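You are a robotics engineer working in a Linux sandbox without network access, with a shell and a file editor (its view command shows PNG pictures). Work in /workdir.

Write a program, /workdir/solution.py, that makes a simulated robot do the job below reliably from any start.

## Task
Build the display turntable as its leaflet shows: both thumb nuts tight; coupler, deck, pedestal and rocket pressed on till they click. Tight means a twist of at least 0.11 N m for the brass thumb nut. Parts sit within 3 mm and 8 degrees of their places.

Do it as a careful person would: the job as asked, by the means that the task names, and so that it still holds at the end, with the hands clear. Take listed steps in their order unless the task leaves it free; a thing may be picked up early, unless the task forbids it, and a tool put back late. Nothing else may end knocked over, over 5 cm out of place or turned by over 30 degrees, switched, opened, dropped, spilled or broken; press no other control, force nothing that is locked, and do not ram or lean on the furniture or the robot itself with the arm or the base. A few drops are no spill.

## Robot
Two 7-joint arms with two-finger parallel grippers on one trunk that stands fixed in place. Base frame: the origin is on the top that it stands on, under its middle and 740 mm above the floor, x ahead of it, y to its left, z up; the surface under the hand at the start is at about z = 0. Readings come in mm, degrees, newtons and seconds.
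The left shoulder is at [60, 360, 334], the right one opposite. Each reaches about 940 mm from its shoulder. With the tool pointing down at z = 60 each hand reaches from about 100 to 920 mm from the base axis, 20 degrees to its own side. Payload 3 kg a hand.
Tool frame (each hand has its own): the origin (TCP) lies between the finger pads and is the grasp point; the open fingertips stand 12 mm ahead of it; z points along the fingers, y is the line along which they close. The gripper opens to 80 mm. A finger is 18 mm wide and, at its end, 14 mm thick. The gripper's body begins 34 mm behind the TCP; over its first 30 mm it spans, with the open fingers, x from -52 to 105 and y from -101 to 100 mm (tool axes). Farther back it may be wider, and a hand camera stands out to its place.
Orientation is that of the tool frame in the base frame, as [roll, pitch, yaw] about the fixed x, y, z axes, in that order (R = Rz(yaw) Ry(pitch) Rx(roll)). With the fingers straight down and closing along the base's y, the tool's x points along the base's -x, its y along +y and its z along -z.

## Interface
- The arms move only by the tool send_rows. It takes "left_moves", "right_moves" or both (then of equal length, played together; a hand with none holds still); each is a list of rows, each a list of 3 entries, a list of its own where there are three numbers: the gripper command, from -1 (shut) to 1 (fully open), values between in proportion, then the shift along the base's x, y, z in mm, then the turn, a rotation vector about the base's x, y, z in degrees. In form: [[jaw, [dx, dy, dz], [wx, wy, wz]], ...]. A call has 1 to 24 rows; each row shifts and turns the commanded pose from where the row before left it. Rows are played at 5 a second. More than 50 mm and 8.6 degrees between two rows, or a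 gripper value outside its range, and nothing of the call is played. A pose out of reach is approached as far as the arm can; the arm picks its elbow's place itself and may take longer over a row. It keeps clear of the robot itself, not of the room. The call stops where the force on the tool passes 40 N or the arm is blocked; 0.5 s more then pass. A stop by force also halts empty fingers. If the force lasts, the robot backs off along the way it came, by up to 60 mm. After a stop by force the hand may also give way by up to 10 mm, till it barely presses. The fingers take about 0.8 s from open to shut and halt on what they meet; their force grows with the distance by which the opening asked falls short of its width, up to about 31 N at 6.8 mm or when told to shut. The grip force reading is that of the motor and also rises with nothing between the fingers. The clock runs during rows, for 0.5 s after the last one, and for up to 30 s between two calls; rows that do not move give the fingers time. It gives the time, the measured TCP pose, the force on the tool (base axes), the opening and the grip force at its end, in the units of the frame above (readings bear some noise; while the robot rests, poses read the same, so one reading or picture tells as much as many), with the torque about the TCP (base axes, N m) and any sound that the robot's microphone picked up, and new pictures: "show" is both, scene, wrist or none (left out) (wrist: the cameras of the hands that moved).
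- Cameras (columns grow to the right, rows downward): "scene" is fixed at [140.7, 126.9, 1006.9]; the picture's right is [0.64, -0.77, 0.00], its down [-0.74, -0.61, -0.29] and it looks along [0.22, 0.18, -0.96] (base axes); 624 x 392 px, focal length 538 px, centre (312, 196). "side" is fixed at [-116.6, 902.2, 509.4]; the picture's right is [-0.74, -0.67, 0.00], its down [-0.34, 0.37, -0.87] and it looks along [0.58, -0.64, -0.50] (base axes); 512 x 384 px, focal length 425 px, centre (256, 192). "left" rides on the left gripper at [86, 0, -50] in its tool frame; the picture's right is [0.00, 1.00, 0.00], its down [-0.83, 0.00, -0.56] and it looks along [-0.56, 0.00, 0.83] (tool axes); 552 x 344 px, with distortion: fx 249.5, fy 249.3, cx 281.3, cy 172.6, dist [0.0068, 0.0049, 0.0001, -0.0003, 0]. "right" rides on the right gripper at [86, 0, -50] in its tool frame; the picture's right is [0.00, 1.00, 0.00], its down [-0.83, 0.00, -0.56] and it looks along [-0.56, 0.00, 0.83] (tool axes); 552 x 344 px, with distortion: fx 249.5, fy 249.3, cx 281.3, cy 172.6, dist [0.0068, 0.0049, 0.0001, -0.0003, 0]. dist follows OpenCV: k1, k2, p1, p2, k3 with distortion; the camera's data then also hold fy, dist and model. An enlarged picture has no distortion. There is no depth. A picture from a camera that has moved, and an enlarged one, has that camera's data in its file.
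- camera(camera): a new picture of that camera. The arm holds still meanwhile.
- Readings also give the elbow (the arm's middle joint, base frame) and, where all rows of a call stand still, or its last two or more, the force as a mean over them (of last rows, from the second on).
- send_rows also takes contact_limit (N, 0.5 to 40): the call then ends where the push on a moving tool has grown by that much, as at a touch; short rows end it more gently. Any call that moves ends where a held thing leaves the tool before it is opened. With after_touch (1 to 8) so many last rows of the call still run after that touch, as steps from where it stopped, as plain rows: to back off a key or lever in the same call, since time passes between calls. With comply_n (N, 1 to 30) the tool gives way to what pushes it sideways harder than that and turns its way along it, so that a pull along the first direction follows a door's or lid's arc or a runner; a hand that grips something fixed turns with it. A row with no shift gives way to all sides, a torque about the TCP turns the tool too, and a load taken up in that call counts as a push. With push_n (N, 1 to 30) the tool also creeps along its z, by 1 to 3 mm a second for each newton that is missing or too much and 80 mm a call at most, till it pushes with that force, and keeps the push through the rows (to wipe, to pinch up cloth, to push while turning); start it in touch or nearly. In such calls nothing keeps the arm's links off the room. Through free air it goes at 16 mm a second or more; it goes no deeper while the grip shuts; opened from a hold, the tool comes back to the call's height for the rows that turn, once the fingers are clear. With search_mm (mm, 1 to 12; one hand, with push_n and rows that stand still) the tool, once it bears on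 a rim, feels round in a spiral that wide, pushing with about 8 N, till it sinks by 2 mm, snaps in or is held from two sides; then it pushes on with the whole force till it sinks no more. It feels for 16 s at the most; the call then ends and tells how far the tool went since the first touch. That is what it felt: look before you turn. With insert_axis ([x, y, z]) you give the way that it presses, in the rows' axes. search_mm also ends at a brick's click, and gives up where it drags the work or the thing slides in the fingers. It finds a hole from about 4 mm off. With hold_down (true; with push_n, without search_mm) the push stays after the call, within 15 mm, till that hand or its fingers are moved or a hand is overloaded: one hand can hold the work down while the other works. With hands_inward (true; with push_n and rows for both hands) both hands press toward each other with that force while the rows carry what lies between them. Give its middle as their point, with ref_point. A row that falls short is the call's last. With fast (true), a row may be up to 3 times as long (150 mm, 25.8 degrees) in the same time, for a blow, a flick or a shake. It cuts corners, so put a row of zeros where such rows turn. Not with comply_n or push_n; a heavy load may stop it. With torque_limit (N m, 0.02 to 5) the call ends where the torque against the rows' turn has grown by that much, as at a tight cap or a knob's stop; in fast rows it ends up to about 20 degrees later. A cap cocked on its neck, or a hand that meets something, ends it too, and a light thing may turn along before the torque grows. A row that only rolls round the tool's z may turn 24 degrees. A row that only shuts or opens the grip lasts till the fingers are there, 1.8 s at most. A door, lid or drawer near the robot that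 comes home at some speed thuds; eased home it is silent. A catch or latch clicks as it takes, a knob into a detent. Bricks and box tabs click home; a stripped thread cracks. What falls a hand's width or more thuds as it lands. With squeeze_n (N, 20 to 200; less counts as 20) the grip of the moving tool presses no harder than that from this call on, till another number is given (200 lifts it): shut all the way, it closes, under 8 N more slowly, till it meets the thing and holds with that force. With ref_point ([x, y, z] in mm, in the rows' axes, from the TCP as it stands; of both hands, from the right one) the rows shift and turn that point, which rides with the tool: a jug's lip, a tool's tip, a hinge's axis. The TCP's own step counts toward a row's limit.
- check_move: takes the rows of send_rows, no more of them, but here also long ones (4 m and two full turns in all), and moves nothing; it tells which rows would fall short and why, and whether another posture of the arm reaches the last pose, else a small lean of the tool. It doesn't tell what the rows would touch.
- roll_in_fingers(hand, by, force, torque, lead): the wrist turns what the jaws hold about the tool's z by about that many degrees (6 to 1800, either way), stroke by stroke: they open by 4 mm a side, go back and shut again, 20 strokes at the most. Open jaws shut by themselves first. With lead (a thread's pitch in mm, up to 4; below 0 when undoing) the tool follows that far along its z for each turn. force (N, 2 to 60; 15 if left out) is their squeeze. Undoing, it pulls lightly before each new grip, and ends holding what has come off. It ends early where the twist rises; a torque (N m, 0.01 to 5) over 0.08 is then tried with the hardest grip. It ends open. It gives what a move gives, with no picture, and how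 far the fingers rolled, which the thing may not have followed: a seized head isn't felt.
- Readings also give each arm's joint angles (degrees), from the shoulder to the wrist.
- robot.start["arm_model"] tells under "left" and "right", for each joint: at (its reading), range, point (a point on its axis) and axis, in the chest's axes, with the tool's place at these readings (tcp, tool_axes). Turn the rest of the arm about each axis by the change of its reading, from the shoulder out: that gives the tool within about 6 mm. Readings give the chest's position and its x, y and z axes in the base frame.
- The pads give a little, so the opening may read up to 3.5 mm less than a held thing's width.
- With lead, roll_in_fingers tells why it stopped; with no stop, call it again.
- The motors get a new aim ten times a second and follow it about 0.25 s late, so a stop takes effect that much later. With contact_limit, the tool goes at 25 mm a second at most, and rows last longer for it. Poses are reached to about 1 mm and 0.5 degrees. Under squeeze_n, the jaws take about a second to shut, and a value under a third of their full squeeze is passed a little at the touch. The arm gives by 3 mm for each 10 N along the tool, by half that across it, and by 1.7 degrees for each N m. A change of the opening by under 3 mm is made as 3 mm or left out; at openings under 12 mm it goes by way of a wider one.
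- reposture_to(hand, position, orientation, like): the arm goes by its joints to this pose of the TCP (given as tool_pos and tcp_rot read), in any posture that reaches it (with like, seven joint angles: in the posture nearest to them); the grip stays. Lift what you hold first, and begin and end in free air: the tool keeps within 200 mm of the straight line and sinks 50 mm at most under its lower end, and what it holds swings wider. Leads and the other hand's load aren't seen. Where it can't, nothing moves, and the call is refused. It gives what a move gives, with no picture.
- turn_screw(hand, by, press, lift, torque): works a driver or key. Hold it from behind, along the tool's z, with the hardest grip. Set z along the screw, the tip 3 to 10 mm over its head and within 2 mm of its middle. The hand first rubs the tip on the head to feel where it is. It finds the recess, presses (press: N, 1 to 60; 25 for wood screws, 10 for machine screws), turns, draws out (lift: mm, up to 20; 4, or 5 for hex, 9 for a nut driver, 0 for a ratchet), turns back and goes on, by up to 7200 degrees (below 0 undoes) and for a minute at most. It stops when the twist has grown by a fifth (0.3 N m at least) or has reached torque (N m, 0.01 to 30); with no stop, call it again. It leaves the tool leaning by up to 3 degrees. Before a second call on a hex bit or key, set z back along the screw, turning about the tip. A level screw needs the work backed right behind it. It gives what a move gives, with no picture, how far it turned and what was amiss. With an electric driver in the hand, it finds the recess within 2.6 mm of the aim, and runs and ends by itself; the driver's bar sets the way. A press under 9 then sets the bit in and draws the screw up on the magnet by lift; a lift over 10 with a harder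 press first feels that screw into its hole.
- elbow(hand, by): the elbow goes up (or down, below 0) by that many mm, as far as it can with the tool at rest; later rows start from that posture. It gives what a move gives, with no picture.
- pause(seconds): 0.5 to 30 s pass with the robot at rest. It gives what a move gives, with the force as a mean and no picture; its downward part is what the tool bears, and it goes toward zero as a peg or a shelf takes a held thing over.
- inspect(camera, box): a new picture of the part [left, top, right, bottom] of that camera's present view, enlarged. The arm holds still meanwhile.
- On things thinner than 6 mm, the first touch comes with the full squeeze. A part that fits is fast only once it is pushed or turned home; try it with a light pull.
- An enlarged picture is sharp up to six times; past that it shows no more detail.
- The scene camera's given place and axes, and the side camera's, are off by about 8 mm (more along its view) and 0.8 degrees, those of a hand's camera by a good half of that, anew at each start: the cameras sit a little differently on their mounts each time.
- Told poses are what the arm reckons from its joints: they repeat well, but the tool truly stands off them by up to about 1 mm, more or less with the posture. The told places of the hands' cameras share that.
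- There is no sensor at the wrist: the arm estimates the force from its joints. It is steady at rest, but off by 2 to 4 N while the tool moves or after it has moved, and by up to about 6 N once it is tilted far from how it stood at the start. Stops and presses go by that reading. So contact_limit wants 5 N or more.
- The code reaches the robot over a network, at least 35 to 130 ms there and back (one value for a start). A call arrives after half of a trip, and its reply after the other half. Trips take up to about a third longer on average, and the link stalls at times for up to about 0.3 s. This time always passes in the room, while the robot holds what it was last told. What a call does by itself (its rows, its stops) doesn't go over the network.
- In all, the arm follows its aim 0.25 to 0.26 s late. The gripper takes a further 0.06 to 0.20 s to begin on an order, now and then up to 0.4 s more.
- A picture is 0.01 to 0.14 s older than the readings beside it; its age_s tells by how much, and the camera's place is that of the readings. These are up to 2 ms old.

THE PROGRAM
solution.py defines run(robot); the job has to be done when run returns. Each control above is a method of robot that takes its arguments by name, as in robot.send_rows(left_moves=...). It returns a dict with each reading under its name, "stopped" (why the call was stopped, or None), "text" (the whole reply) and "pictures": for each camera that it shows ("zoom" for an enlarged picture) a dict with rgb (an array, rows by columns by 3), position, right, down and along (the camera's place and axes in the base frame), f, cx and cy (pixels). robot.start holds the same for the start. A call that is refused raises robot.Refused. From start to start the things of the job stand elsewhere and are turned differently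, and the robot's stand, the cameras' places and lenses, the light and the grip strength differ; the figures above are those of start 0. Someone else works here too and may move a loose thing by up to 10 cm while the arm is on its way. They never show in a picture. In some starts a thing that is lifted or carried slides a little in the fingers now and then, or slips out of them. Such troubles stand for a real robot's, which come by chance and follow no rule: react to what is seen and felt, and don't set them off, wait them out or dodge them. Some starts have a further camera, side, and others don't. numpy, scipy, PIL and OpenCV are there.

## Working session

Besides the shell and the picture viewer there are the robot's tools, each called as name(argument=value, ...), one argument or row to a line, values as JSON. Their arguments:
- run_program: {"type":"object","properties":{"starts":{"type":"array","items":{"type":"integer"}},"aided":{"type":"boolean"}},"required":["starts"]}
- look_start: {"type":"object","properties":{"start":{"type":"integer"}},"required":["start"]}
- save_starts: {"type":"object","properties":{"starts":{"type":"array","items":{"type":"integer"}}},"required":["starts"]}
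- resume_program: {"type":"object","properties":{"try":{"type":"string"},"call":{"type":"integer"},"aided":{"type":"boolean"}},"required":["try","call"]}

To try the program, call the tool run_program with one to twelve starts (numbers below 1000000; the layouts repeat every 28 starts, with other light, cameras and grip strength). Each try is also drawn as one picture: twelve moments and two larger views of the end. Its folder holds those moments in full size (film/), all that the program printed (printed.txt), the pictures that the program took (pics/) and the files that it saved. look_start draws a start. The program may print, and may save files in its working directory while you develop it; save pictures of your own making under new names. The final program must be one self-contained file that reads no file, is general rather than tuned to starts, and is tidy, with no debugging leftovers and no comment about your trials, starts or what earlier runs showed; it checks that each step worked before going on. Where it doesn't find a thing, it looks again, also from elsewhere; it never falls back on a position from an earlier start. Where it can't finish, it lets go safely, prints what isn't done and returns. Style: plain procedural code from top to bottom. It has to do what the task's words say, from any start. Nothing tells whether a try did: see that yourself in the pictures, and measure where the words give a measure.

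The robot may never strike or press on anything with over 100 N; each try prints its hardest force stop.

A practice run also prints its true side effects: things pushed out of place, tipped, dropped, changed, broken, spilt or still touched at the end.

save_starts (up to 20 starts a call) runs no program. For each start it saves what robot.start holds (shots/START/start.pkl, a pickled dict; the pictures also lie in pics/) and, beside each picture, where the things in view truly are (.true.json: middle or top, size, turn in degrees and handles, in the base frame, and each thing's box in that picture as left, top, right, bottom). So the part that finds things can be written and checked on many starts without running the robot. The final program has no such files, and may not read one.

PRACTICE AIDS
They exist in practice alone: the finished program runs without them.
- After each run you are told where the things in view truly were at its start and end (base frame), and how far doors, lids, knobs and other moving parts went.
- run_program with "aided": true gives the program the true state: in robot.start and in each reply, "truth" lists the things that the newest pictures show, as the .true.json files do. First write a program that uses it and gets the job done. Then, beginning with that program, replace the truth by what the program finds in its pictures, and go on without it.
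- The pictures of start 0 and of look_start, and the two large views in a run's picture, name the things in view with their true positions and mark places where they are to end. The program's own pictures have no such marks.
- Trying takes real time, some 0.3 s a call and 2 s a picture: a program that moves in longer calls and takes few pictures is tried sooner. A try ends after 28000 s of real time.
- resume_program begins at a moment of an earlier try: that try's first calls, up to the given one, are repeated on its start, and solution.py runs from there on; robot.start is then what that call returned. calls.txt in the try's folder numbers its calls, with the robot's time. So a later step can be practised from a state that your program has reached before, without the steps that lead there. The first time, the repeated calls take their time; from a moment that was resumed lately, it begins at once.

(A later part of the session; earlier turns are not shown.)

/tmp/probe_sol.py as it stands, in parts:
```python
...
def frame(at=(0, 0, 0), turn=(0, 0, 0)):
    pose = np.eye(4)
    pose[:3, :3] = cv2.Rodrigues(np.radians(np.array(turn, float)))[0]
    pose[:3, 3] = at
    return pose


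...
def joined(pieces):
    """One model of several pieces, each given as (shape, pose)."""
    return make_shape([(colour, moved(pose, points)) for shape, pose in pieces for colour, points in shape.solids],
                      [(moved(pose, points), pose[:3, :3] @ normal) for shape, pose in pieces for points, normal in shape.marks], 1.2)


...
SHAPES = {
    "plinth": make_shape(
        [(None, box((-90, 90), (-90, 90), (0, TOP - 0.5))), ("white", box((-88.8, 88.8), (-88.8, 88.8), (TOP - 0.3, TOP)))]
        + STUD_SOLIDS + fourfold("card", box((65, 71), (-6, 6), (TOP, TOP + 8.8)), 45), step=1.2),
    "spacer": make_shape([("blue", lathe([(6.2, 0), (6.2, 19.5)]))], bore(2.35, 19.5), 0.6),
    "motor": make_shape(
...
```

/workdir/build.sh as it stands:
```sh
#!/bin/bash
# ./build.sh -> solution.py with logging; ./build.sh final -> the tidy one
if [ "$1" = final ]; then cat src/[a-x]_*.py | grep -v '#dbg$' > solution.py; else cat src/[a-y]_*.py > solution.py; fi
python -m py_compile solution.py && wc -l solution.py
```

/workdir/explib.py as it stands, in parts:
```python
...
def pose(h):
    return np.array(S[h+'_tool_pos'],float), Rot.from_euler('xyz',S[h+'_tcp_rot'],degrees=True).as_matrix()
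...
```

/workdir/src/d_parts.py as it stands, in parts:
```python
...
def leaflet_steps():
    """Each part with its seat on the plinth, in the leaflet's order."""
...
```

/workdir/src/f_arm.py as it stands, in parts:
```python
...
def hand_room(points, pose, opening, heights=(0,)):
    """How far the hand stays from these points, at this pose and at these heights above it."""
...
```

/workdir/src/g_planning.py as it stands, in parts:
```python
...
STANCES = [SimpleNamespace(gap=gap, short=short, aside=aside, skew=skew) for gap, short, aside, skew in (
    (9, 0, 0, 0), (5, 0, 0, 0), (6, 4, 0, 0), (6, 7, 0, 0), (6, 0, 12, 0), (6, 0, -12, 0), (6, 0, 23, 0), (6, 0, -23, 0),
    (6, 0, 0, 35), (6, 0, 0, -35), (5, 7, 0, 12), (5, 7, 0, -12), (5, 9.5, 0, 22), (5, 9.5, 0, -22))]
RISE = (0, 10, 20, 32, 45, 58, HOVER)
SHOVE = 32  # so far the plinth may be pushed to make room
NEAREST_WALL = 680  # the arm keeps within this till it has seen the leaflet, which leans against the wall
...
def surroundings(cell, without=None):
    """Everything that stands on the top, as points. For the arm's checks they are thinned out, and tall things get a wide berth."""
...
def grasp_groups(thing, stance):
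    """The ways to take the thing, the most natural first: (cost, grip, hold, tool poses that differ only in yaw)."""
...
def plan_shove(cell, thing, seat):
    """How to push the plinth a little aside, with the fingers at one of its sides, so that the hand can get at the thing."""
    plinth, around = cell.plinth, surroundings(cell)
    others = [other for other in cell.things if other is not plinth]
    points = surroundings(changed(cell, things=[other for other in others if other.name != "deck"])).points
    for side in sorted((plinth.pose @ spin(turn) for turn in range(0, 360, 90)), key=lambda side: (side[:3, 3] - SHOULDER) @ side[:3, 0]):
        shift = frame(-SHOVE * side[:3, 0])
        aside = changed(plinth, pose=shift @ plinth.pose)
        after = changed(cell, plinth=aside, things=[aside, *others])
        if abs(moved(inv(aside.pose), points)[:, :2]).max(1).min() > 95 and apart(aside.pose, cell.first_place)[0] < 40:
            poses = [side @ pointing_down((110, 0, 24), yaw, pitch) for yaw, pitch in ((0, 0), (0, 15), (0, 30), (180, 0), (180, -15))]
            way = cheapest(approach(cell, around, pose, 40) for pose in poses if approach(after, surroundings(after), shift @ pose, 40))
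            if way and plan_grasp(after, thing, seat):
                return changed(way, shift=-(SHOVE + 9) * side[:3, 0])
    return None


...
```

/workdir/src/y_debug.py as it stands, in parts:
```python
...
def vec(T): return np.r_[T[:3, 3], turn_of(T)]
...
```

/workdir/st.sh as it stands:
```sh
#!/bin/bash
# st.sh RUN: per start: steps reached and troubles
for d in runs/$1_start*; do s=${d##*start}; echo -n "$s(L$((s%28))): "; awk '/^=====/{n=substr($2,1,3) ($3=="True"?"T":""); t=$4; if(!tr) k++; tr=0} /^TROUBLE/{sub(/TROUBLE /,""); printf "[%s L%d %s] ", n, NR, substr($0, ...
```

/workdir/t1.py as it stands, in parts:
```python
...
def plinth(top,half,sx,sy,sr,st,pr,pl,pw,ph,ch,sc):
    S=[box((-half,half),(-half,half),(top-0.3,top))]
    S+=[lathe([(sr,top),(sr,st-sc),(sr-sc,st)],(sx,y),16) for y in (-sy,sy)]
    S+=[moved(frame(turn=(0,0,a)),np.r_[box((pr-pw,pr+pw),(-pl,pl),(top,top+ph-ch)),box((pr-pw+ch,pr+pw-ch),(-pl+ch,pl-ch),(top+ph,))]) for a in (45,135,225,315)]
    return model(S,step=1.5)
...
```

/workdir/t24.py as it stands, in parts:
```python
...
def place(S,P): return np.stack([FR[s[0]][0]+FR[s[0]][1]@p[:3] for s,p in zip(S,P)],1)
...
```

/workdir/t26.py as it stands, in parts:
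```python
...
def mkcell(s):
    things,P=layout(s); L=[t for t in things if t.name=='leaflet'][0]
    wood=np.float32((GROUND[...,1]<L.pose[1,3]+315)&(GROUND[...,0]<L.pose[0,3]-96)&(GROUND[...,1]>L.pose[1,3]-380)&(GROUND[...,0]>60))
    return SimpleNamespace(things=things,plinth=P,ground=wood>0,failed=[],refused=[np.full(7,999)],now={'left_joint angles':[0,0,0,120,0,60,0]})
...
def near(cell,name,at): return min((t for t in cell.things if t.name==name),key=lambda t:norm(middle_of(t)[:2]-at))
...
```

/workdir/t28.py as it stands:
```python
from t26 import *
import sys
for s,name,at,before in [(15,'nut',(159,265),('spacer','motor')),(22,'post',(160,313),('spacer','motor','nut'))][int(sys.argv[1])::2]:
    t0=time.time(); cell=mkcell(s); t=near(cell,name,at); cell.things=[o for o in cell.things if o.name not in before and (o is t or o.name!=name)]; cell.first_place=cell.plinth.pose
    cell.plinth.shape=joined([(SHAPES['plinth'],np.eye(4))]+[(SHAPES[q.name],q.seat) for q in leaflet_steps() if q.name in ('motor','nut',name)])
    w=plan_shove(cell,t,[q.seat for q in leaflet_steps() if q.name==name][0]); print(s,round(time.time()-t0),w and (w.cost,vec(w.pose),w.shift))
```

```bash
cd /workdir && export OMP_NUM_THREADS=1 OPENBLAS_NUM_THREADS=1; cat > t30.py <<'EOF'
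from t26 import *
cell=mkcell(22); t=near(cell,'post',(160,313)); cell.things=[o for o in cell.things if o.name not in ('spacer','motor','nut') and (o is t or o.name!='post')]
cell.plinth.shape=joined([(SHAPES['plinth'],np.eye(4))]+[(SHAPES[q.name],q.seat) for q in leaflet_steps() if q.name in ('motor','nut','post')])
print(vec(cell.plinth.pose)); P0=cell.plinth.pose
for d in ((32,0),(38,0),(0,-32),(0,-38)):
    cell.plinth.pose=frame((*d,0))@P0; A=surroundings(cell,t)
    print(d,[(round(hand_room(A.points,pose,place.opening,RISE),1)) for cost,place,hold,poses in grasp_groups(t,STANCES[-1]) for pose in poses if norm(pose[:3,3]-(171.45,307.9,27.75))<1])
EOF
python t30.py
```

```text
[339. 192.   0.   0.   0. -88.]
(32, 0) [np.float64(12.0), np.float64(12.0), np.float64(10.7), np.float64(4.2)]
(38, 0) [np.float64(12.0), np.float64(12.0), np.float64(12.0), np.float64(9.7)]
(0, -32) [np.float64(12.0), np.float64(11.0), np.float64(6.7), np.float64(1.6)]
(0, -38) [np.float64(12.0), np.float64(12.0), np.float64(11.8), np.float64(7.5)]
```

```bash
cd /workdir && export OMP_NUM_THREADS=1 OPENBLAS_NUM_THREADS=1; sed -i 's/^SHOVE = 32/SHOVE = 37/; s/cell.first_place)\[0\] < 40/cell.first_place)[0] < 46/; s/(SHOVE + 9)/(SHOVE + 11)/' src/g_planning.py; (python t28.py 0 > o2.txt 2>&1 &); python t28.py 1; cat o2.txt; ./build.sh
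```

```text
22 36 None
15 4 (np.float64(82.83563950744038), array([222.41, 221.58,  24.  , 121.61, 132.71,  -0.  ]), array([  4.18, -47.82,  -0.  ]))
1763 solution.py
```

run_program(
  starts=[124,125,126,127,128,129,130,131,132,133,134,135],
  aided=true,
)

```text
start 124: the program ran to its end; ended at 1461 s after 866 calls; force stops 0; side effects: none; picture: runs/043_start124/film.png
truly, at the start (base frame, mm): square turntable plinth middle [333.0, 473.0, 28.0], turned -86.0 degrees; teal gear motor middle [325.0, 623.0, 18.0], turned 0.0 degrees; nylon spacer middle [525.0, 708.0, 10.0], turned 163.0 degrees; nylon spacer middle [409.0, 315.0, 10.0], turned -86.0 degrees; roller post middle [202.0, 687.0, 21.0], turned 137.0 degrees; roller post middle [172.0, 554.0, 21.0], turned -17.0 degrees; roller post middle [98.0, 703.0, 21.0], turned -18.0 degrees; roller post middle [491.0, 558.0, 21.0], turned 16.0 degrees; brass thumb nut middle [461.0, 384.0, 7.0], turned 1.0 degrees; brass thumb nut middle [481.0, 465.0, 7.0], turned -27.0 degrees; cross coupler middle [307.0, 745.0, 13.0], turned 61.0 degrees; round card deck middle [226.0, 254.0, 10.0], turned -19.0 degrees; round pedestal middle [478.0, 297.0, 21.0], turned -83.0 degrees; model rocket middle [532.0, 186.0, 15.0], turned -151.0 degrees; white patch lead middle [461.0, 78.0, 3.0]; white banana plug middle [482.0, -18.0, 6.0], turned 0.0 degrees
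truly, at the end (base frame, mm): square turntable plinth middle [334.0, 472.0, 28.0], turned -88.0 degrees; teal gear motor middle [335.0, 446.0, 46.0], turned -88.0 degrees; nylon spacer middle [302.0, 456.0, 37.0], turned -60.0 degrees; nylon spacer middle [366.0, 459.0, 37.0], turned -23.0 degrees; roller post middle [380.0, 521.0, 48.0], turned 137.0 degrees; roller post middle [284.0, 518.0, 48.0], turned 47.0 degrees; roller post middle [287.0, 422.0, 48.0], turned 137.0 degrees; roller post middle [384.0, 425.0, 48.0], turned 47.0 degrees; brass thumb nut middle [366.0, 459.0, 55.0], turned 15.0 degrees; brass thumb nut middle [303.0, 457.0, 55.0], turned 161.0 degrees; cross coupler middle [334.0, 472.0, 68.0], turned 92.0 degrees; round card deck middle [334.0, 472.0, 79.0], turned -65.0 degrees; round pedestal middle [334.0, 472.0, 93.0], turned -7.0 degrees; model rocket middle [334.0, 472.0, 146.0], turned 2.0 degrees; blue patch lead middle [373.0, 78.0, 3.0]; white patch lead middle [461.0, 78.0, 3.0]
Trouble: the post has slipped out of the fingers.
The turntable is built.

start 125: the program ran to its end; ended at 1190 s after 814 calls; force stops 0; side effects: none; picture: runs/043_start125/film.png
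truly, at the start (base frame, mm): square turntable plinth middle [340.0, 170.0, 28.0], turned -90.0 degrees; teal gear motor middle [313.0, 324.0, 18.0], turned -84.0 degrees; nylon spacer middle [267.0, 413.0, 10.0], turned -109.0 degrees; nylon spacer middle [431.0, 293.0, 10.0], turned -140.0 degrees; roller post middle [472.0, 366.0, 21.0], turned 95.0 degrees; roller post middle [477.0, 125.0, 21.0], turned -60.0 degrees; roller post middle [208.0, 234.0, 21.0], turned 71.0 degrees; roller post middle [233.0, 299.0, 21.0], turned -21.0 degrees; brass thumb nut middle [503.0, 237.0, 7.0], turned -53.0 degrees; brass thumb nut middle [503.0, 300.0, 7.0], turned -172.0 degrees; cross coupler middle [189.0, 464.0, 13.0], turned -153.0 degrees; round card deck middle [289.0, -38.0, 10.0], turned -97.0 degrees; round pedestal middle [483.0, 33.0, 21.0], turned -88.0 degrees; model rocket middle [470.0, -105.0, 15.0], turned 39.0 degrees; turntable leaflet middle [634.0, 170.0, 133.0], turned -90.0 degrees; pin rack middle [390.0, 375.0, 7.0], turned -90.0 degrees
truly, at the end (base frame, mm): square turntable plinth middle [339.0, 169.0, 28.0], turned -92.0 degrees; teal gear motor middle [338.0, 144.0, 46.0], turned -92.0 degrees; nylon spacer middle [307.0, 157.0, 37.0], turned -66.0 degrees; nylon spacer middle [370.0, 155.0, 37.0], turned -172.0 degrees; roller post middle [290.0, 123.0, 48.0], turned 134.0 degrees; roller post middle [292.0, 219.0, 48.0], turned 43.0 degrees; roller post middle [388.0, 217.0, 48.0], turned -47.0 degrees; roller post middle [386.0, 120.0, 48.0], turned -137.0 degrees; brass thumb nut middle [370.0, 155.0, 55.0], turned -90.0 degrees; brass thumb nut middle [307.0, 156.0, 55.0], turned 175.0 degrees; cross coupler middle [339.0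, 169.0, 68.0], turned 178.0 degrees; round card deck middle [339.0, 169.0, 79.0], turned -69.0 degrees; round pedestal middle [339.0, 169.0, 93.0], turned -104.0 degrees; model rocket middle [339.0, 169.0, 146.0], turned -2.0 degrees; turntable leaflet middle [634.0, 170.0, 133.0], turned -90.0 degrees; motor test rig middle [350.0, -520.0, 30.0], turned -90.0 degrees
The turntable is built.

start 126: the program ran to its end; ended at 1139 s after 543 calls; force stops 1, the hardest at 73 N; side effects: none; picture: runs/043_start126/film.png
truly, at the start (base frame, mm): square turntable plinth middle [292.0, 118.0, 28.0], turned -88.0 degrees; teal gear motor middle [240.0, 276.0, 18.0], turned -96.0 degrees; nylon spacer middle [456.0, 299.0, 10.0], turned 152.0 degrees; nylon spacer middle [415.0, 74.0, 10.0], turned -175.0 degrees; roller post middle [323.0, 244.0, 21.0], turned -25.0 degrees; roller post middle [396.0, 299.0, 21.0], turned -171.0 degrees; roller post middle [131.0, 216.0, 21.0], turned 61.0 degrees; roller post middle [426.0, 137.0, 21.0], turned -16.0 degrees; brass thumb nut middle [455.0, 200.0, 7.0], turned 62.0 degrees; brass thumb nut middle [330.0, 316.0, 9.0], turned 90.0 degrees; cross coupler middle [242.0, 372.0, 13.0], turned -1.0 degrees; round card deck middle [257.0, -76.0, 10.0], turned -175.0 degrees; round pedestal middle [407.0, -30.0, 21.0], turned -70.0 degrees; model rocket middle [429.0, -129.0, 15.0], turned 114.0 degrees; turntable leaflet middle [582.0, 120.0, 133.0], turned -90.0 degrees; pin rack middle [355.0, 334.0, 7.0], turned -89.0 degrees
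truly, at the end (base frame, mm): square turntable plinth middle [292.0, 118.0, 28.0], turned -88.0 degrees; teal gear motor middle [293.0, 92.0, 46.0], turned -88.0 degrees; nylon spacer middle [261.0, 103.0, 37.0], turned 138.0 degrees; nylon spacer middle [324.0, 104.0, 37.0], turned 171.0 degrees; roller post middle [323.0, 244.0, 21.0], turned -25.0 degrees; roller post middle [396.0, 299.0, 21.0], turned -171.0 degrees; roller post middle [131.0, 216.0, 21.0], turned 61.0 degrees; roller post middle [474.0, 127.0, 21.0], turned -47.0 degrees; brass thumb nut middle [436.0, 235.0, 7.0], turned 23.0 degrees; brass thumb nut middle [481.0, 352.0, 7.0], turned 5.0 degrees; cross coupler middle [242.0, 372.0, 13.0], turned -1.0 degrees; round card deck middle [257.0, -76.0, 10.0], turned -175.0 degrees; round pedestal middle [407.0, -30.0, 21.0], turned -70.0 degrees; model rocket middle [429.0, -129.0, 15.0], turned 114.0 degrees; turntable leaflet middle [582.0, 120.0, 133.0], turned -90.0 degrees; wiring chart middle [584.0, -570.0, 133.0], turned -90.0 degrees
Trouble: the nut has slipped out of the fingers.
Trouble: the nut has slipped out of the fingers.
Trouble: there is no grasp that brings the nut to its seat.
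Trouble: there is no grasp that brings the nut to its seat.
Trouble: the nut has slipped out of the fingers.
Trouble: the arm has stopped short.
Not done: nut, nut, tightening a nut, tightening a nut, post, post, post, post, coupler, deck, pedestal, rocket.

start 127: the program ran to its end; ended at 473 s after 198 calls; force stops 0; side effects: none; picture: runs/043_start127/film.png
truly, at the start (base frame, mm): square turntable plinth middle [232.0, 112.0, 28.0], turned 5.0 degrees; teal gear motor middle [259.0, 265.0, 18.0], turned -93.0 degrees; nylon spacer middle [444.0, 146.0, 10.0], turned -66.0 degrees; nylon spacer middle [358.0, 23.0, 10.0], turned -157.0 degrees; roller post middle [458.0, 372.0, 21.0], turned 40.0 degrees; roller post middle [374.0, 128.0, 21.0], turned -74.0 degrees; roller post middle [398.0, 229.0, 21.0], turned -55.0 degrees; roller post middle [439.0, 42.0, 21.0], turned 8.0 degrees; brass thumb nut middle [159.0, 265.0, 7.0], turned 116.0 degrees; brass thumb nut middle [404.0, 304.0, 7.0], turned -115.0 degrees; cross coupler middle [193.0, 364.0, 13.0], turned -9.0 degrees; round card deck middle [248.0, -108.0, 10.0], turned -76.0 degrees; round pedestal middle [539.0, -141.0, 21.0], turned -77.0 degrees; model rocket middle [415.0, -141.0, 15.0], turned 55.0 degrees; turntable leaflet middle [578.0, 126.0, 133.0], turned -90.0 degrees; white patch lead middle [411.0, -272.0, 3.0]
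truly, at the end (base frame, mm): square turntable plinth middle [233.0, 112.0, 28.0], turned 5.0 degrees; teal gear motor middle [259.0, 115.0, 46.0], turned 5.0 degrees; nylon spacer middle [244.0, 145.0, 37.0], turned 119.0 degrees; nylon spacer middle [249.0, 82.0, 37.0], turned -127.0 degrees; roller post middle [458.0, 372.0, 21.0], turned 40.0 degrees; roller post middle [374.0, 128.0, 21.0], turned -74.0 degrees; roller post middle [398.0, 229.0, 21.0], turned -55.0 degrees; roller post middle [439.0, 42.0, 21.0], turned 8.0 degrees; brass thumb nut middle [159.0, 265.0, 7.0], turned 116.0 degrees; brass thumb nut middle [404.0, 304.0, 7.0], turned -115.0 degrees; cross coupler middle [193.0, 364.0, 13.0], turned -9.0 degrees; round card deck middle [248.0, -108.0, 10.0], turned -76.0 degrees; round pedestal middle [539.0, -141.0, 21.0], turned -77.0 degrees; model rocket middle [415.0, -141.0, 15.0], turned 55.0 degrees; turntable leaflet middle [578.0, 126.0, 133.0], turned -90.0 degrees; wiring chart middle [584.0, -570.0, 133.0], turned -90.0 degrees
Trouble: the fingers have not closed on the spacer as they should.
Trouble: the hand can't get over its goal.
Trouble: the hand can't get over its goal.
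Trouble: the hand can't get over its goal.
Trouble: the hand can't get over its goal.
Trouble: the hand can't get over its goal.
Trouble: the hand can't get over its goal.
Not done: nut, nut, tightening a nut, tightening a nut, post, post, post, post, coupler, deck, pedestal, rocket.

start 128: the program ran to its end; ended at 1574 s after 978 calls; force stops 0; side effects: none; picture: runs/043_start128/film.png
truly, at the start (base frame, mm): square turntable plinth middle [340.0, 170.0, 28.0], turned -90.0 degrees; teal gear motor middle [233.0, 350.0, 18.0], turned 116.0 degrees; nylon spacer middle [321.0, 296.0, 10.0], turned 36.0 degrees; nylon spacer middle [545.0, 436.0, 10.0], turned -68.0 degrees; roller post middle [480.0, 446.0, 21.0], turned -174.0 degrees; roller post middle [434.0, 314.0, 21.0], turned 67.0 degrees; roller post middle [434.0, 389.0, 21.0], turned -86.0 degrees; roller post middle [471.0, 131.0, 21.0], turned 53.0 degrees; brass thumb nut middle [476.0, 342.0, 7.0], turned -31.0 degrees; brass thumb nut middle [484.0, 410.0, 7.0], turned 145.0 degrees; cross coupler middle [174.0, 472.0, 13.0], turned -71.0 degrees; round card deck middle [284.0, -60.0, 10.0], turned -99.0 degrees; round pedestal middle [482.0, 204.0, 21.0], turned -53.0 degrees; model rocket middle [538.0, -132.0, 15.0], turned 77.0 degrees; turntable leaflet middle [631.0, 176.0, 133.0], turned -91.0 degrees; white patch lead middle [461.0, -222.0, 3.0]
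truly, at the end (base frame, mm): square turntable plinth middle [340.0, 171.0, 28.0], turned -92.0 degrees; teal gear motor middle [339.0, 145.0, 46.0], turned -92.0 degrees; nylon spacer middle [371.0, 156.0, 37.0], turned 170.0 degrees; nylon spacer middle [307.0, 158.0, 37.0], turned -99.0 degrees; roller post middle [290.0, 125.0, 48.0], turned 133.0 degrees; roller post middle [293.0, 220.0, 48.0], turned -137.0 degrees; roller post middle [389.0, 217.0, 48.0], turned -47.0 degrees; roller post middle [386.0, 121.0, 48.0], turned 43.0 degrees; brass thumb nut middle [308.0, 158.0, 55.0], turned -54.0 degrees; brass thumb nut middle [371.0, 156.0, 55.0], turned -91.0 degrees; cross coupler middle [339.0, 171.0, 68.0], turned 178.0 degrees; round card deck middle [339.0, 171.0, 79.0], turned -71.0 degrees; round pedestal middle [339.0, 171.0, 93.0], turned -85.0 degrees; model rocket middle [339.0, 171.0, 146.0], turned 89.0 degrees; turntable leaflet middle [631.0, 176.0, 133.0], turned -91.0 degrees; motor test rig middle [350.0, -520.0, 30.0], turned -90.0 degrees
Trouble: the rocket has slipped out of the fingers.
The turntable is built.

start 129: the program ran to its end; ended at 1431 s after 836 calls; force stops 0; side effects: none; picture: runs/043_start129/film.png
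truly, at the start (base frame, mm): square turntable plinth middle [312.0, 452.0, 28.0], turned -89.0 degrees; teal gear motor middle [286.0, 633.0, 18.0], turned -106.0 degrees; nylon spacer middle [572.0, 732.0, 10.0], turned -17.0 degrees; nylon spacer middle [501.0, 456.0, 10.0], turned -138.0 degrees; roller post middle [400.0, 577.0, 21.0], turned 59.0 degrees; roller post middle [489.0, 498.0, 21.0], turned -154.0 degrees; roller post middle [458.0, 725.0, 21.0], turned 6.0 degrees; roller post middle [464.0, 555.0, 21.0], turned -8.0 degrees; brass thumb nut middle [464.0, 428.0, 7.0], turned -38.0 degrees; brass thumb nut middle [135.0, 688.0, 7.0], turned -48.0 degrees; cross coupler middle [246.0, 744.0, 13.0], turned -170.0 degrees; round card deck middle [302.0, 257.0, 10.0], turned -96.0 degrees; round pedestal middle [437.0, 288.0, 21.0], turned -77.0 degrees; model rocket middle [493.0, 195.0, 15.0], turned -99.0 degrees; white patch lead middle [461.0, 78.0, 3.0]; turntable leaflet middle [634.0, 470.0, 133.0], turned -90.0 degrees
truly, at the end (base frame, mm): square turntable plinth middle [315.0, 450.0, 28.0], turned -93.0 degrees; teal gear motor middle [314.0, 425.0, 46.0], turned -93.0 degrees; nylon spacer middle [283.0, 438.0, 37.0], turned 70.0 degrees; nylon spacer middle [346.0, 435.0, 37.0], turned 98.0 degrees; roller post middle [264.0, 405.0, 48.0], turned -48.0 degrees; roller post middle [365.0, 496.0, 48.0], turned 133.0 degrees; roller post middle [269.0, 501.0, 48.0], turned -138.0 degrees; roller post middle [361.0, 400.0, 48.0], turned 42.0 degrees; brass thumb nut middle [283.0, 438.0, 55.0], turned 54.0 degrees; brass thumb nut middle [346.0, 435.0, 55.0], turned -160.0 degrees; cross coupler middle [315.0, 451.0, 68.0], turned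 -93.0 degrees; round card deck middle [315.0, 451.0, 79.0], turned -158.0 degrees; round pedestal middle [315.0, 451.0, 93.0], turned -140.0 degrees; model rocket middle [315.0, 451.0, 146.0], turned -3.0 degrees; blue patch lead middle [373.0, 78.0, 3.0]; white patch lead middle [461.0, 78.0, 3.0]
The turntable is built.

start 130: the program ran to its end; ended at 1315 s after 899 calls; force stops 1, the hardest at 55 N; side effects: none; picture: runs/043_start130/film.png
truly, at the start (base frame, mm): square turntable plinth middle [290.0, 120.0, 28.0], turned -90.0 degrees; teal gear motor middle [198.0, 274.0, 18.0], turned 86.0 degrees; nylon spacer middle [453.0, 103.0, 10.0], turned 111.0 degrees; nylon spacer middle [508.0, 382.0, 10.0], turned 21.0 degrees; roller post middle [297.0, 380.0, 21.0], turned -65.0 degrees; roller post middle [450.0, 191.0, 21.0], turned -77.0 degrees; roller post middle [157.0, 196.0, 21.0], turned -61.0 degrees; roller post middle [390.0, 254.0, 21.0], turned -45.0 degrees; brass thumb nut middle [414.0, 90.0, 7.0], turned -18.0 degrees; brass thumb nut middle [158.0, 128.0, 7.0], turned 132.0 degrees; cross coupler middle [216.0, 395.0, 13.0], turned -137.0 degrees; round card deck middle [187.0, -104.0, 10.0], turned -81.0 degrees; round pedestal middle [147.0, 49.0, 21.0], turned 11.0 degrees; model rocket middle [424.0, -115.0, 15.0], turned 107.0 degrees; turntable leaflet middle [584.0, 120.0, 133.0], turned -90.0 degrees; pin rack middle [340.0, 325.0, 7.0], turned -90.0 degrees
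truly, at the end (base frame, mm): square turntable plinth middle [291.0, 122.0, 28.0], turned -93.0 degrees; teal gear motor middle [289.0, 97.0, 46.0], turned -94.0 degrees; nylon spacer middle [322.0, 107.0, 37.0], turned 107.0 degrees; nylon spacer middle [258.0, 110.0, 37.0], turned -5.0 degrees; roller post middle [239.0, 77.0, 48.0], turned 131.0 degrees; roller post middle [342.0, 167.0, 48.0], turned -49.0 degrees; roller post middle [335.0, 71.0, 48.0], turned -138.0 degrees; roller post middle [246.0, 172.0, 48.0], turned 41.0 degrees; brass thumb nut middle [258.0, 110.0, 55.0], turned -25.0 degrees; brass thumb nut middle [321.0, 106.0, 55.0], turned -86.0 degrees; cross coupler middle [291.0, 122.0, 68.0], turned -93.0 degrees; round card deck middle [291.0, 122.0, 79.0], turned 21.0 degrees; round pedestal middle [291.0, 122.0, 93.0], turned 37.0 degrees; model rocket middle [291.0, 122.0, 146.0], turned -3.0 degrees; turntable leaflet middle [584.0, 120.0, 133.0], turned -90.0 degrees; wiring chart middle [584.0, -570.0, 133.0], turned -90.0 degrees
Trouble: the fingers have not closed on the spacer as they should.
The turntable is built.

start 131: the program ran to its end; ended at 1421 s after 859 calls; force stops 0; side effects: none; picture: runs/043_start131/film.png
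truly, at the start (base frame, mm): square turntable plinth middle [340.0, 370.0, 28.0], turned -90.0 degrees; teal gear motor middle [184.0, 484.0, 18.0], turned -102.0 degrees; nylon spacer middle [475.0, 322.0, 10.0], turned 98.0 degrees; nylon spacer middle [429.0, 623.0, 10.0], turned -153.0 degrees; roller post middle [249.0, 570.0, 21.0], turned 35.0 degrees; roller post middle [433.0, 566.0, 21.0], turned 31.0 degrees; roller post middle [489.0, 378.0, 21.0], turned -19.0 degrees; roller post middle [484.0, 479.0, 21.0], turned -143.0 degrees; brass thumb nut middle [192.0, 298.0, 7.0], turned 1.0 degrees; brass thumb nut middle [455.0, 263.0, 7.0], turned 1.0 degrees; cross coupler middle [154.0, 631.0, 13.0], turned 65.0 degrees; round card deck middle [272.0, 175.0, 10.0], turned -86.0 degrees; round pedestal middle [431.0, 188.0, 21.0], turned 62.0 degrees; model rocket middle [537.0, 68.0, 15.0], turned 64.0 degrees; white patch lead middle [461.0, -22.0, 3.0]; blue patch lead middle [373.0, -22.0, 3.0]
truly, at the end (base frame, mm): square turntable plinth middle [340.0, 370.0, 28.0], turned -92.0 degrees; teal gear motor middle [338.0, 344.0, 46.0], turned -92.0 degrees; nylon spacer middle [371.0, 355.0, 37.0], turned 141.0 degrees; nylon spacer middle [308.0, 357.0, 37.0], turned -34.0 degrees; roller post middle [290.0, 323.0, 48.0], turned -47.0 degrees; roller post middle [386.0, 320.0, 48.0], turned 43.0 degrees; roller post middle [389.0, 416.0, 48.0], turned -45.0 degrees; roller post middle [293.0, 419.0, 48.0], turned -136.0 degrees; brass thumb nut middle [308.0, 357.0, 55.0], turned 95.0 degrees; brass thumb nut middle [371.0, 355.0, 55.0], turned 38.0 degrees; cross coupler middle [339.0, 370.0, 68.0], turned -91.0 degrees; round card deck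 middle [339.0, 370.0, 79.0], turned -133.0 degrees; round pedestal middle [339.0, 370.0, 93.0], turned 120.0 degrees; model rocket middle [339.0, 370.0, 146.0], turned -3.0 degrees; turntable leaflet middle [634.0, 370.0, 133.0], turned -90.0 degrees; blue patch lead middle [373.0, -22.0, 3.0]
Trouble: the hand can't get over its goal.
Trouble: the fingers have not closed on the nut as they should.
The turntable is built.

start 132: the program ran to its end; ended at 1929 s after 844 calls; force stops 0; side effects: none; picture: runs/043_start132/film.png
truly, at the start (base frame, mm): square turntable plinth middle [320.0, 164.0, 28.0], turned -94.0 degrees; teal gear motor middle [297.0, 346.0, 18.0], turned -90.0 degrees; nylon spacer middle [489.0, 348.0, 10.0], turned 45.0 degrees; nylon spacer middle [465.0, 397.0, 10.0], turned -137.0 degrees; roller post middle [561.0, 428.0, 21.0], turned -45.0 degrees; roller post middle [437.0, 357.0, 21.0], turned -120.0 degrees; roller post middle [483.0, 441.0, 21.0], turned 41.0 degrees; roller post middle [491.0, 118.0, 21.0], turned 119.0 degrees; brass thumb nut middle [383.0, 295.0, 9.0], turned -175.0 degrees; brass thumb nut middle [451.0, 315.0, 7.0], turned 4.0 degrees; cross coupler middle [193.0, 361.0, 13.0], turned 119.0 degrees; round card deck middle [196.0, -49.0, 10.0], turned 0.0 degrees; round pedestal middle [461.0, 225.0, 21.0], turned -172.0 degrees; model rocket middle [406.0, -69.0, 15.0], turned 81.0 degrees; turntable leaflet middle [634.0, 170.0, 133.0], turned -90.0 degrees; pin rack middle [390.0, 375.0, 7.0], turned -90.0 degrees
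truly, at the end (base frame, mm): square turntable plinth middle [321.0, 163.0, 28.0], turned -94.0 degrees; teal gear motor middle [319.0, 137.0, 46.0], turned -94.0 degrees; nylon spacer middle [351.0, 147.0, 37.0], turned 14.0 degrees; nylon spacer middle [288.0, 151.0, 37.0], turned -155.0 degrees; roller post middle [561.0, 428.0, 21.0], turned -45.0 degrees; roller post middle [437.0, 357.0, 21.0], turned -120.0 degrees; roller post middle [483.0, 441.0, 21.0], turned 41.0 degrees; roller post middle [491.0, 118.0, 21.0], turned 119.0 degrees; brass thumb nut middle [471.0, 309.0, 9.0], turned -114.0 degrees; brass thumb nut middle [351.0, 147.0, 59.0], turned -14.0 degrees; cross coupler middle [193.0, 361.0, 13.0], turned 119.0 degrees; round card deck middle [196.0, -49.0, 10.0], turned 0.0 degrees; round pedestal middle [461.0, 225.0, 21.0], turned -172.0 degrees; model rocket middle [406.0, -69.0, 15.0], turned 81.0 degrees; turntable leaflet middle [634.0, 170.0, 133.0], turned -90.0 degrees; motor test rig middle [350.0, -520.0, 30.0], turned -90.0 degrees
Trouble: there is no grasp that brings the nut to its seat.
Trouble: there is no grasp that brings the nut to its seat.
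Trouble: there is no grasp that brings the nut to its seat.
Trouble: there is no grasp that brings the nut to its seat.
Trouble: there is no grasp that brings the nut to its seat.
Trouble: there is no grasp that brings the nut to its seat.
Not done: nut, tightening a nut, tightening a nut, post, post, post, post, coupler, deck, pedestal, rocket.

start 133: the program ran to its end; ended at 1211 s after 812 calls; force stops 0; side effects: none; picture: runs/043_start133/film.png
truly, at the start (base frame, mm): square turntable plinth middle [340.0, 170.0, 28.0], turned -90.0 degrees; teal gear motor middle [309.0, 319.0, 18.0], turned -89.0 degrees; nylon spacer middle [389.0, 46.0, 10.0], turned -134.0 degrees; nylon spacer middle [313.0, 379.0, 10.0], turned 169.0 degrees; roller post middle [481.0, 351.0, 21.0], turned 70.0 degrees; roller post middle [471.0, 308.0, 21.0], turned 105.0 degrees; roller post middle [375.0, 289.0, 21.0], turned 164.0 degrees; roller post middle [444.0, 441.0, 21.0], turned -137.0 degrees; brass thumb nut middle [233.0, 336.0, 7.0], turned -17.0 degrees; brass thumb nut middle [469.0, 192.0, 7.0], turned -34.0 degrees; cross coupler middle [180.0, 424.0, 13.0], turned -113.0 degrees; round card deck middle [238.0, -31.0, 10.0], turned 95.0 degrees; round pedestal middle [478.0, 70.0, 21.0], turned -64.0 degrees; model rocket middle [426.0, -22.0, 15.0], turned -52.0 degrees; turntable leaflet middle [634.0, 170.0, 133.0], turned -90.0 degrees; pin rack middle [390.0, 375.0, 7.0], turned -90.0 degrees
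truly, at the end (base frame, mm): square turntable plinth middle [339.0, 170.0, 28.0], turned -91.0 degrees; teal gear motor middle [338.0, 144.0, 46.0], turned -91.0 degrees; nylon spacer middle [307.0, 157.0, 37.0], turned -58.0 degrees; roller post middle [290.0, 122.0, 48.0], turned -46.0 degrees; roller post middle [388.0, 217.0, 48.0], turned 134.0 degrees; roller post middle [386.0, 121.0, 48.0], turned 44.0 degrees; roller post middle [292.0, 219.0, 48.0], turned 44.0 degrees; brass thumb nut middle [370.0, 155.0, 55.0], turned 95.0 degrees; brass thumb nut middle [307.0, 156.0, 55.0], turned -24.0 degrees; cross coupler middle [338.0, 170.0, 68.0], turned -92.0 degrees; round card deck middle [338.0, 170.0, 79.0], turned 124.0 degrees; round pedestal middle [338.0, 170.0, 93.0], turned -79.0 degrees; model rocket middle [338.0, 170.0, 146.0], turned -1.0 degrees; turntable leaflet middle [634.0, 170.0, 133.0], turned -90.0 degrees; motor test rig middle [350.0, -520.0, 30.0], turned -90.0 degrees; wiring chart middle [634.0, -520.0, 133.0], turned -90.0 degrees
The turntable is built.

start 134: the program ran to its end; ended at 2344 s after 1237 calls; force stops 0; side effects: none; picture: runs/043_start134/film.png
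truly, at the start (base frame, mm): square turntable plinth middle [339.0, 192.0, 28.0], turned -88.0 degrees; teal gear motor middle [304.0, 415.0, 18.0], turned 15.0 degrees; nylon spacer middle [501.0, 212.0, 10.0], turned -48.0 degrees; nylon spacer middle [342.0, 332.0, 10.0], turned -166.0 degrees; roller post middle [160.0, 313.0, 21.0], turned 178.0 degrees; roller post middle [457.0, 235.0, 21.0], turned 3.0 degrees; roller post middle [497.0, 248.0, 21.0], turned 141.0 degrees; roller post middle [454.0, 369.0, 21.0], turned 165.0 degrees; brass thumb nut middle [477.0, 328.0, 7.0], turned -48.0 degrees; brass thumb nut middle [491.0, 140.0, 7.0], turned -98.0 degrees; cross coupler middle [479.0, 463.0, 13.0], turned -93.0 degrees; round card deck middle [155.0, -8.0, 10.0], turned 86.0 degrees; round pedestal middle [285.0, -101.0, 21.0], turned 23.0 degrees; model rocket middle [429.0, -14.0, 15.0], turned 99.0 degrees; wiring chart middle [634.0, -520.0, 133.0], turned -90.0 degrees; pin rack middle [390.0, 375.0, 7.0], turned -90.0 degrees
truly, at the end (base frame, mm): square turntable plinth middle [369.0, 191.0, 28.0], turned -90.0 degrees; teal gear motor middle [369.0, 166.0, 46.0], turned -90.0 degrees; nylon spacer middle [400.0, 178.0, 37.0], turned -69.0 degrees; nylon spacer middle [338.0, 178.0, 37.0], turned -30.0 degrees; roller post middle [321.0, 239.0, 48.0], turned 45.0 degrees; roller post middle [417.0, 240.0, 48.0], turned -45.0 degrees; roller post middle [418.0, 144.0, 48.0], turned 45.0 degrees; roller post middle [400.0, 348.0, 18.0], turned -40.0 degrees; brass thumb nut middle [338.0, 177.0, 55.0], turned -71.0 degrees; brass thumb nut middle [401.0, 178.0, 55.0], turned -123.0 degrees; cross coupler middle [479.0, 463.0, 13.0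], turned -93.0 degrees; round card deck middle [155.0, -8.0, 10.0], turned 86.0 degrees; round pedestal middle [285.0, -101.0, 21.0], turned 23.0 degrees; model rocket middle [429.0, -14.0, 15.0], turned 99.0 degrees; turntable leaflet middle [634.0, 170.0, 133.0], turned -90.0 degrees; motor test rig middle [350.0, -520.0, 30.0], turned -90.0 degrees
Trouble: the post has slipped out of the fingers.
Trouble: no post is to be seen where the hand could take it.
Trouble: no post is to be seen where the hand could take it.
Trouble: no post is to be seen where the hand could take it.
Trouble: no post is to be seen where the hand could take it.
Trouble: no post is to be seen where the hand could take it.
Trouble: no post is to be seen where the hand could take it.
Not done: post, coupler, deck, pedestal, rocket.

start 135: the program ran to its end; ended at 1310 s after 851 calls; force stops 0; side effects: none; picture: runs/043_start135/film.png
truly, at the start (base frame, mm): square turntable plinth middle [340.0, 170.0, 28.0], turned -90.0 degrees; teal gear motor middle [282.0, 317.0, 18.0], turned -97.0 degrees; nylon spacer middle [438.0, 313.0, 10.0], turned 0.0 degrees; nylon spacer middle [478.0, 344.0, 10.0], turned 4.0 degrees; roller post middle [472.0, 263.0, 21.0], turned -44.0 degrees; roller post middle [214.0, 388.0, 21.0], turned -110.0 degrees; roller post middle [498.0, 201.0, 21.0], turned 86.0 degrees; roller post middle [466.0, -54.0, 21.0], turned 112.0 degrees; brass thumb nut middle [485.0, 376.0, 7.0], turned 98.0 degrees; brass thumb nut middle [182.0, 236.0, 7.0], turned -150.0 degrees; cross coupler middle [309.0, 428.0, 13.0], turned 161.0 degrees; round card deck middle [283.0, -61.0, 10.0], turned -101.0 degrees; round pedestal middle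 [456.0, -127.0, 21.0], turned -91.0 degrees; model rocket middle [477.0, 107.0, 15.0], turned 47.0 degrees; turntable leaflet middle [634.0, 170.0, 133.0], turned -90.0 degrees; pin rack middle [390.0, 375.0, 7.0], turned -90.0 degrees
truly, at the end (base frame, mm): square turntable plinth middle [339.0, 170.0, 28.0], turned -93.0 degrees; teal gear motor middle [338.0, 144.0, 46.0], turned -93.0 degrees; nylon spacer middle [369.0, 154.0, 37.0], turned -27.0 degrees; nylon spacer middle [306.0, 158.0, 37.0], turned 15.0 degrees; roller post middle [390.0, 215.0, 48.0], turned -48.0 degrees; roller post middle [288.0, 124.0, 48.0], turned -48.0 degrees; roller post middle [385.0, 119.0, 48.0], turned 42.0 degrees; roller post middle [294.0, 220.0, 48.0], turned -138.0 degrees; brass thumb nut middle [369.0, 154.0, 55.0], turned 60.0 degrees; brass thumb nut middle [306.0, 157.0, 55.0], turned 48.0 degrees; cross coupler middle [339.0, 169.0, 68.0], turned -4.0 degrees; round card deck middle [339.0, 169.0, 79.0], turned -59.0 degrees; round pedestal middle [339.0, 169.0, 93.0], turned -78.0 degrees; model rocket middle [339.0, 169.0, 146.0], turned -4.0 degrees; turntable leaflet middle [634.0, 170.0, 133.0], turned -90.0 degrees; motor test rig middle [350.0, -520.0, 30.0], turned -90.0 degrees
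Trouble: the fingers have not closed on the nut as they should.
The turntable is built.
```

```bash
cd /workdir; ./st.sh 043
```

```text
124(L12): [pos L647 the post has slipped out of the fingers] -> step 15 roc t1461.4 r2467
125(L13): -> step 15 roc t1190.1 r2002
126(L14): [nut L205 the nut has slipped out of the fingers] [nut L292 the nut has slipped out of the fingers] [nut L460 there is no grasp that brings the nut to its seat] [nut L606 there is no grasp that brings the nut to its seat] [nut L662 the nut has slipped out of the fingers] [nut L689 the arm has stopped short] -> step 4 nut t1139.3 r2998
Not done: nut, nut, tightening a nut, tightening a nut, post, post, post, post, coupler, deck, pedestal, rocket.
127(L15): [spa L49 the fingers have not closed on the spacer as they should] [nut L249 the hand can't get over its goal] [nut L257 the hand can't get over its goal] [nut L265 the hand can't get over its goal] [nut L273 the hand can't get over its goal] [nut L281 the hand can't get over its goal] [nut L289 the hand can't get over its goal] -> step 4 nut t473.2 r1185
Not done: nut, nut, tightening a nut, tightening a nut, post, post, post, post, coupler, deck, pedestal, rocket.
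128(L16): [roc L1154 the rocket has slipped out of the fingers] -> step 15 roc t1573.9 r2877
129(L17): -> step 15 roc t1430.8 r2590
130(L18): [spa L142 the fingers have not closed on the spacer as they should] -> step 15 roc t1315.4 r2302
131(L19): [nut L271 the hand can't get over its goal] [nut L288 the fingers have not closed on the nut as they should] -> step 15 roc t1421.0 r2659
132(L20): [nut L382 there is no grasp that brings the nut to its seat] [nut L530 there is no grasp that brings the nut to its seat] [nut L676 there is no grasp that brings the nut to its seat] [nut L824 there is no grasp that brings the nut to its seat] [nut L970 there is no grasp that brings the nut to its seat] [nut L1121 there is no grasp that brings the nut to its seat] -> step 5 nut t1929.2 r4628
Not done: nut, tightening a nut, tightening a nut, post, post, post, post, coupler, deck, pedestal, rocket.
133(L21): -> step 15 roc t1210.7 r2036
134(L22): [pos L728 the post has slipped out of the fingers] [pos L926 no post is to be seen where the hand could take it] [pos L987 no post is to be seen where the hand could take it] [pos L1044 no post is to be seen where the hand could take it] [pos L1100 no post is to be seen where the hand could take it] [pos L1159 no post is to be seen where the hand could take it] [pos L1218 no post is to be seen where the hand could take it] -> step 11 pos t2344.3 r3974
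Not done: post, coupler, deck, pedestal, rocket.
135(L23): [nut L249 the fingers have not closed on the nut as they should] -> step 15 roc t1309.7 r2444
```

```bash
cd /workdir && for s in 124 125 128 129 130 131 133 134 135; do echo "== $s"; awk '/^=====/{n=$2; t=$3; if(n=="nut" && t=="True") printf "\nT "; else if (pn=="nut" && pt=="True") printf "\nlater "; pn=n; pt=t; first=1; prev=""} /^track/{match($0,/N\[.*/); N=substr($0,RSTART+1); gsub(/, 5[0-9]\)|[\[\]\(,]/,"",N); match($0,/ y-?[0-9.]+ /); p=substr($0,RSTART+2,RLENGTH-5); if((t=="True" || first && (n=="coupler" || n=="deck")) && N p != prev) printf "%s P%s|", N, p; prev=N p; first=0} /roll/ && /twist/{printf " STOP "} /^twist/{printf " tw%s:%.1f ", $2, $3}' runs/043_start$s/log.txt; echo; done 2>&1 | cut -c1-260; grep -h "crack" runs/043_start*/log.txt | head -3; grep -h "^gap.*peck" runs/043_start*/log.txt | awk '{if ($2 < $4-2) c[$4" peck"$6]++} END{for(k in c) print k, c[k]}' | sort | tr '\n' ';'; grep -c "gap after search" runs/043_start*/log.txt | tr '\n' ' '
```

```text
== 124

T 274 121 P-86|274 198 P-86|274 180 P-86|274 163 P-86|274 145 P-86|274 127 P-86| STOP 274 110 P-86|274 105 P-86| tw24:-0.0  STOP  tw24:-0.0 274 104 P-86|273 104 P-86|273 103 P-86| STOP  tw24:0.1 
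T 273 103 P-86|11 103 P-86|352 103 P-86|334 103 P-86|316 103 P-86|298 104 P-87|282 103 P-86|254 103 P-88|253 103 P-88|252 103 P-88|251 103 P-88|250 104 P-88| STOP 250 103 P-88| tw24:-0.1  STOP 249 103 P-88| tw24:0.0  STOP  tw24:0.0 
later 249 103 P-88|249 103 P-88|
== 125

T 292 21 P-90|293 86 P-91|293 67 P-91|293 50 P-91|293 32 P-91| STOP 293 10 P-91|293 8 P-91|293 2 P-91| tw24:0.0  STOP 292 2 P-91| tw24:-0.0  STOP 292 1 P-91| tw24:0.0 
T 292 1 P-91|6 1 P-91|348 1 P-91|331 1 P-91|313 1 P-91|295 1 P-91| STOP 289 1 P-91|288 1 P-91|283 1 P-91|277 1 P-91| tw24:0.0  STOP 273 2 P-92|272 1 P-91|270 2 P-92|269 2 P-92| tw24:0.0  STOP 268 2 P-92|267 2 P-92| tw24:0.0 
later 267 2 P-92|267 2 P-92|
== 128

T 57 22 P-90|57 93 P-91|57 75 P-91|57 57 P-91|57 39 P-91|57 22 P-91| STOP 57 15 P-91|57 9 P-91|57 3 P-91| tw24:0.1 57 2 P-91| STOP 57 1 P-91| tw24:-0.1  STOP  tw24:-0.0 
T 57 1 P-91|146 1 P-91|128 1 P-91|110 1 P-91|92 1 P-91|74 1 P-91|56 1 P-91| STOP 51 1 P-91|50 1 P-91|45 1 P-91|39 1 P-91| tw24:-0.0  STOP 38 1 P-91|39 2 P-92| tw24:0.2 38 1 P-91| STOP 38 1 P-92| tw24:0.2 
later 38 1 P-92|38 1 P-92|
== 129

T 178 327 P-88|179 61 P-90|179 43 P-90|179 25 P-90|179 7 P-90|179 350 P-90|178 332 P-90|179 320 P-90| STOP 178 310 P-90|178 304 P-90|178 298 P-90|178 295 P-90| tw24:0.3  STOP 179 294 P-91| tw24:0.4  STOP 178 294 P-91|178 293 P-91| tw24:0.1 
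T 178 293 P-91|269 293 P-92|251 293 P-92|233 293 P-92|215 293 P-92|197 293 P-92|179 293 P-92| STOP 166 293 P-92|163 293 P-92|157 293 P-92| tw24:0.2  STOP 152 293 P-92|147 293 P-92|147 292 P-92| tw24:0.7  STOP 147 293 P-92|147 293 P-93| tw24:0.9 
later 147 293 P-93|147 293 P-93|
== 130

T 86 27 P-90|86 77 P-91|86 60 P-91|86 41 P-91|86 31 P-91| STOP 86 16 P-91|86 10 P-91|86 9 P-91| tw24:0.0  STOP 86 8 P-91| tw24:0.2  STOP 86 7 P-91| tw24:-0.0 
T 86 7 P-91|174 7 P-92|156 7 P-92|138 7 P-92|120 7 P-92|102 7 P-92|84 7 P-92| STOP 81 7 P-92|75 7 P-92|69 7 P-92| tw24:-0.2 70 7 P-93| STOP 70 8 P-93|69 7 P-93| tw24:0.4  STOP 68 7 P-93| tw24:-0.2 
later 68 7 P-93|68 7 P-93|
== 131

T 203 150 P-90|204 225 P-91|203 207 P-90|204 189 P-91|204 171 P-91|204 154 P-91|204 138 P-91| STOP 204 137 P-91|204 138 P-91|204 137 P-91|203 131 P-91|203 130 P-91| tw24:0.6  STOP 204 130 P-92| tw24:0.2  STOP  tw24:0.1 
T 204 130 P-92|279 130 P-92|261 130 P-92|243 130 P-92|225 130 P-92|207 130 P-92|193 130 P-92| STOP 199 130 P-92|195 130 P-92|189 130 P-92| tw24:0.1 188 130 P-92| STOP  tw24:0.0  STOP 187 130 P-92| tw24:0.0 
later 187 130 P-92|187 130 P-92|
== 133

T 86 193 P-90|86 295 P-91|86 277 P-91|86 259 P-91|86 241 P-91|86 224 P-91|86 206 P-91|86 188 P-91| STOP 86 187 P-91|86 181 P-91| tw24:0.0  STOP 86 180 P-91| tw24:0.0  STOP 86 179 P-91| tw24:0.1 
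T 86 179 P-91|160 179 P-91|142 179 P-91|125 179 P-91|107 179 P-91|100 186 P-91|83 186 P-91| STOP 81 186 P-91|80 186 P-91|75 186 P-91|69 186 P-91| tw24:-0.1 68 186 P-91| STOP  tw24:-0.0  STOP 67 186 P-91| tw24:-0.0 
later 67 186 P-91|67 186 P-91|
== 134

T 42 350 P-89|42 91 P-89|42 73 P-89|42 54 P-89|42 36 P-89|42 18 P-89|42 0 P-89|42 349 P-89|42 337 P-89| STOP 42 336 P-89|42 334 P-89|42 328 P-89| tw24:0.1  STOP 42 327 P-89|41 327 P-89| tw24:0.2  STOP 42 328 P-90|42 327 P-90| tw24:0.0 
T 42 327 P-90|92 327 P-90|74 327 P-90|56 327 P-90|42 327 P-90| STOP 32 327 P-90|27 327 P-90|21 327 P-90| tw24:-0.0 20 327 P-90|19 327 P-90| STOP  tw24:0.0  STOP  tw24:0.1 
later 
== 135

T 163 175 P-90|163 234 P-91|163 216 P-91|163 198 P-91|163 181 P-91| STOP 163 162 P-92|163 160 P-92|163 155 P-92| tw24:-0.0  STOP 163 154 P-92| tw24:0.1 163 153 P-92| STOP 163 153 P-93| tw24:0.1 
T 163 153 P-93|251 153 P-93|233 153 P-93|216 153 P-93|197 153 P-93|180 153 P-93|169 153 P-93|161 153 P-93| STOP 149 153 P-93|146 153 P-93|142 153 P-93|141 153 P-93| tw24:0.0  STOP 142 153 P-93|141 153 P-93| tw24:0.0  STOP  tw24:-0.0 
later 141 153 P-93|141 153 P-93|
10.5 peck0 10;10.5 peck1 1;10.5 peck4 1;11 peck0 8;11.8 peck0 7;15 peck0 7;15 peck1 1;30 peck0 20;30 peck1 2;30 peck2 2;4 peck0 12;4 peck1 4;4 peck3 1;4 peck4 2;8 peck0 2;8 peck1 4;8 peck3 2;8.3 peck0 32;8.3 peck1 3;runs/043_start124/log.txt:0 runs/043_start125/log.txt:0 runs/043_start126/log.txt:0 runs/043_start127/log.txt:0 runs/043_start128/log.txt:0 runs/043_start129/log.txt:0 runs/043_start130/log.txt:0 runs/043_start131/log.txt:0 runs/043_start132/log.txt:0 runs/043_start133/log.txt:0 runs/043_start134/log.txt:0 runs/043_start135/log.txt:0 
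```

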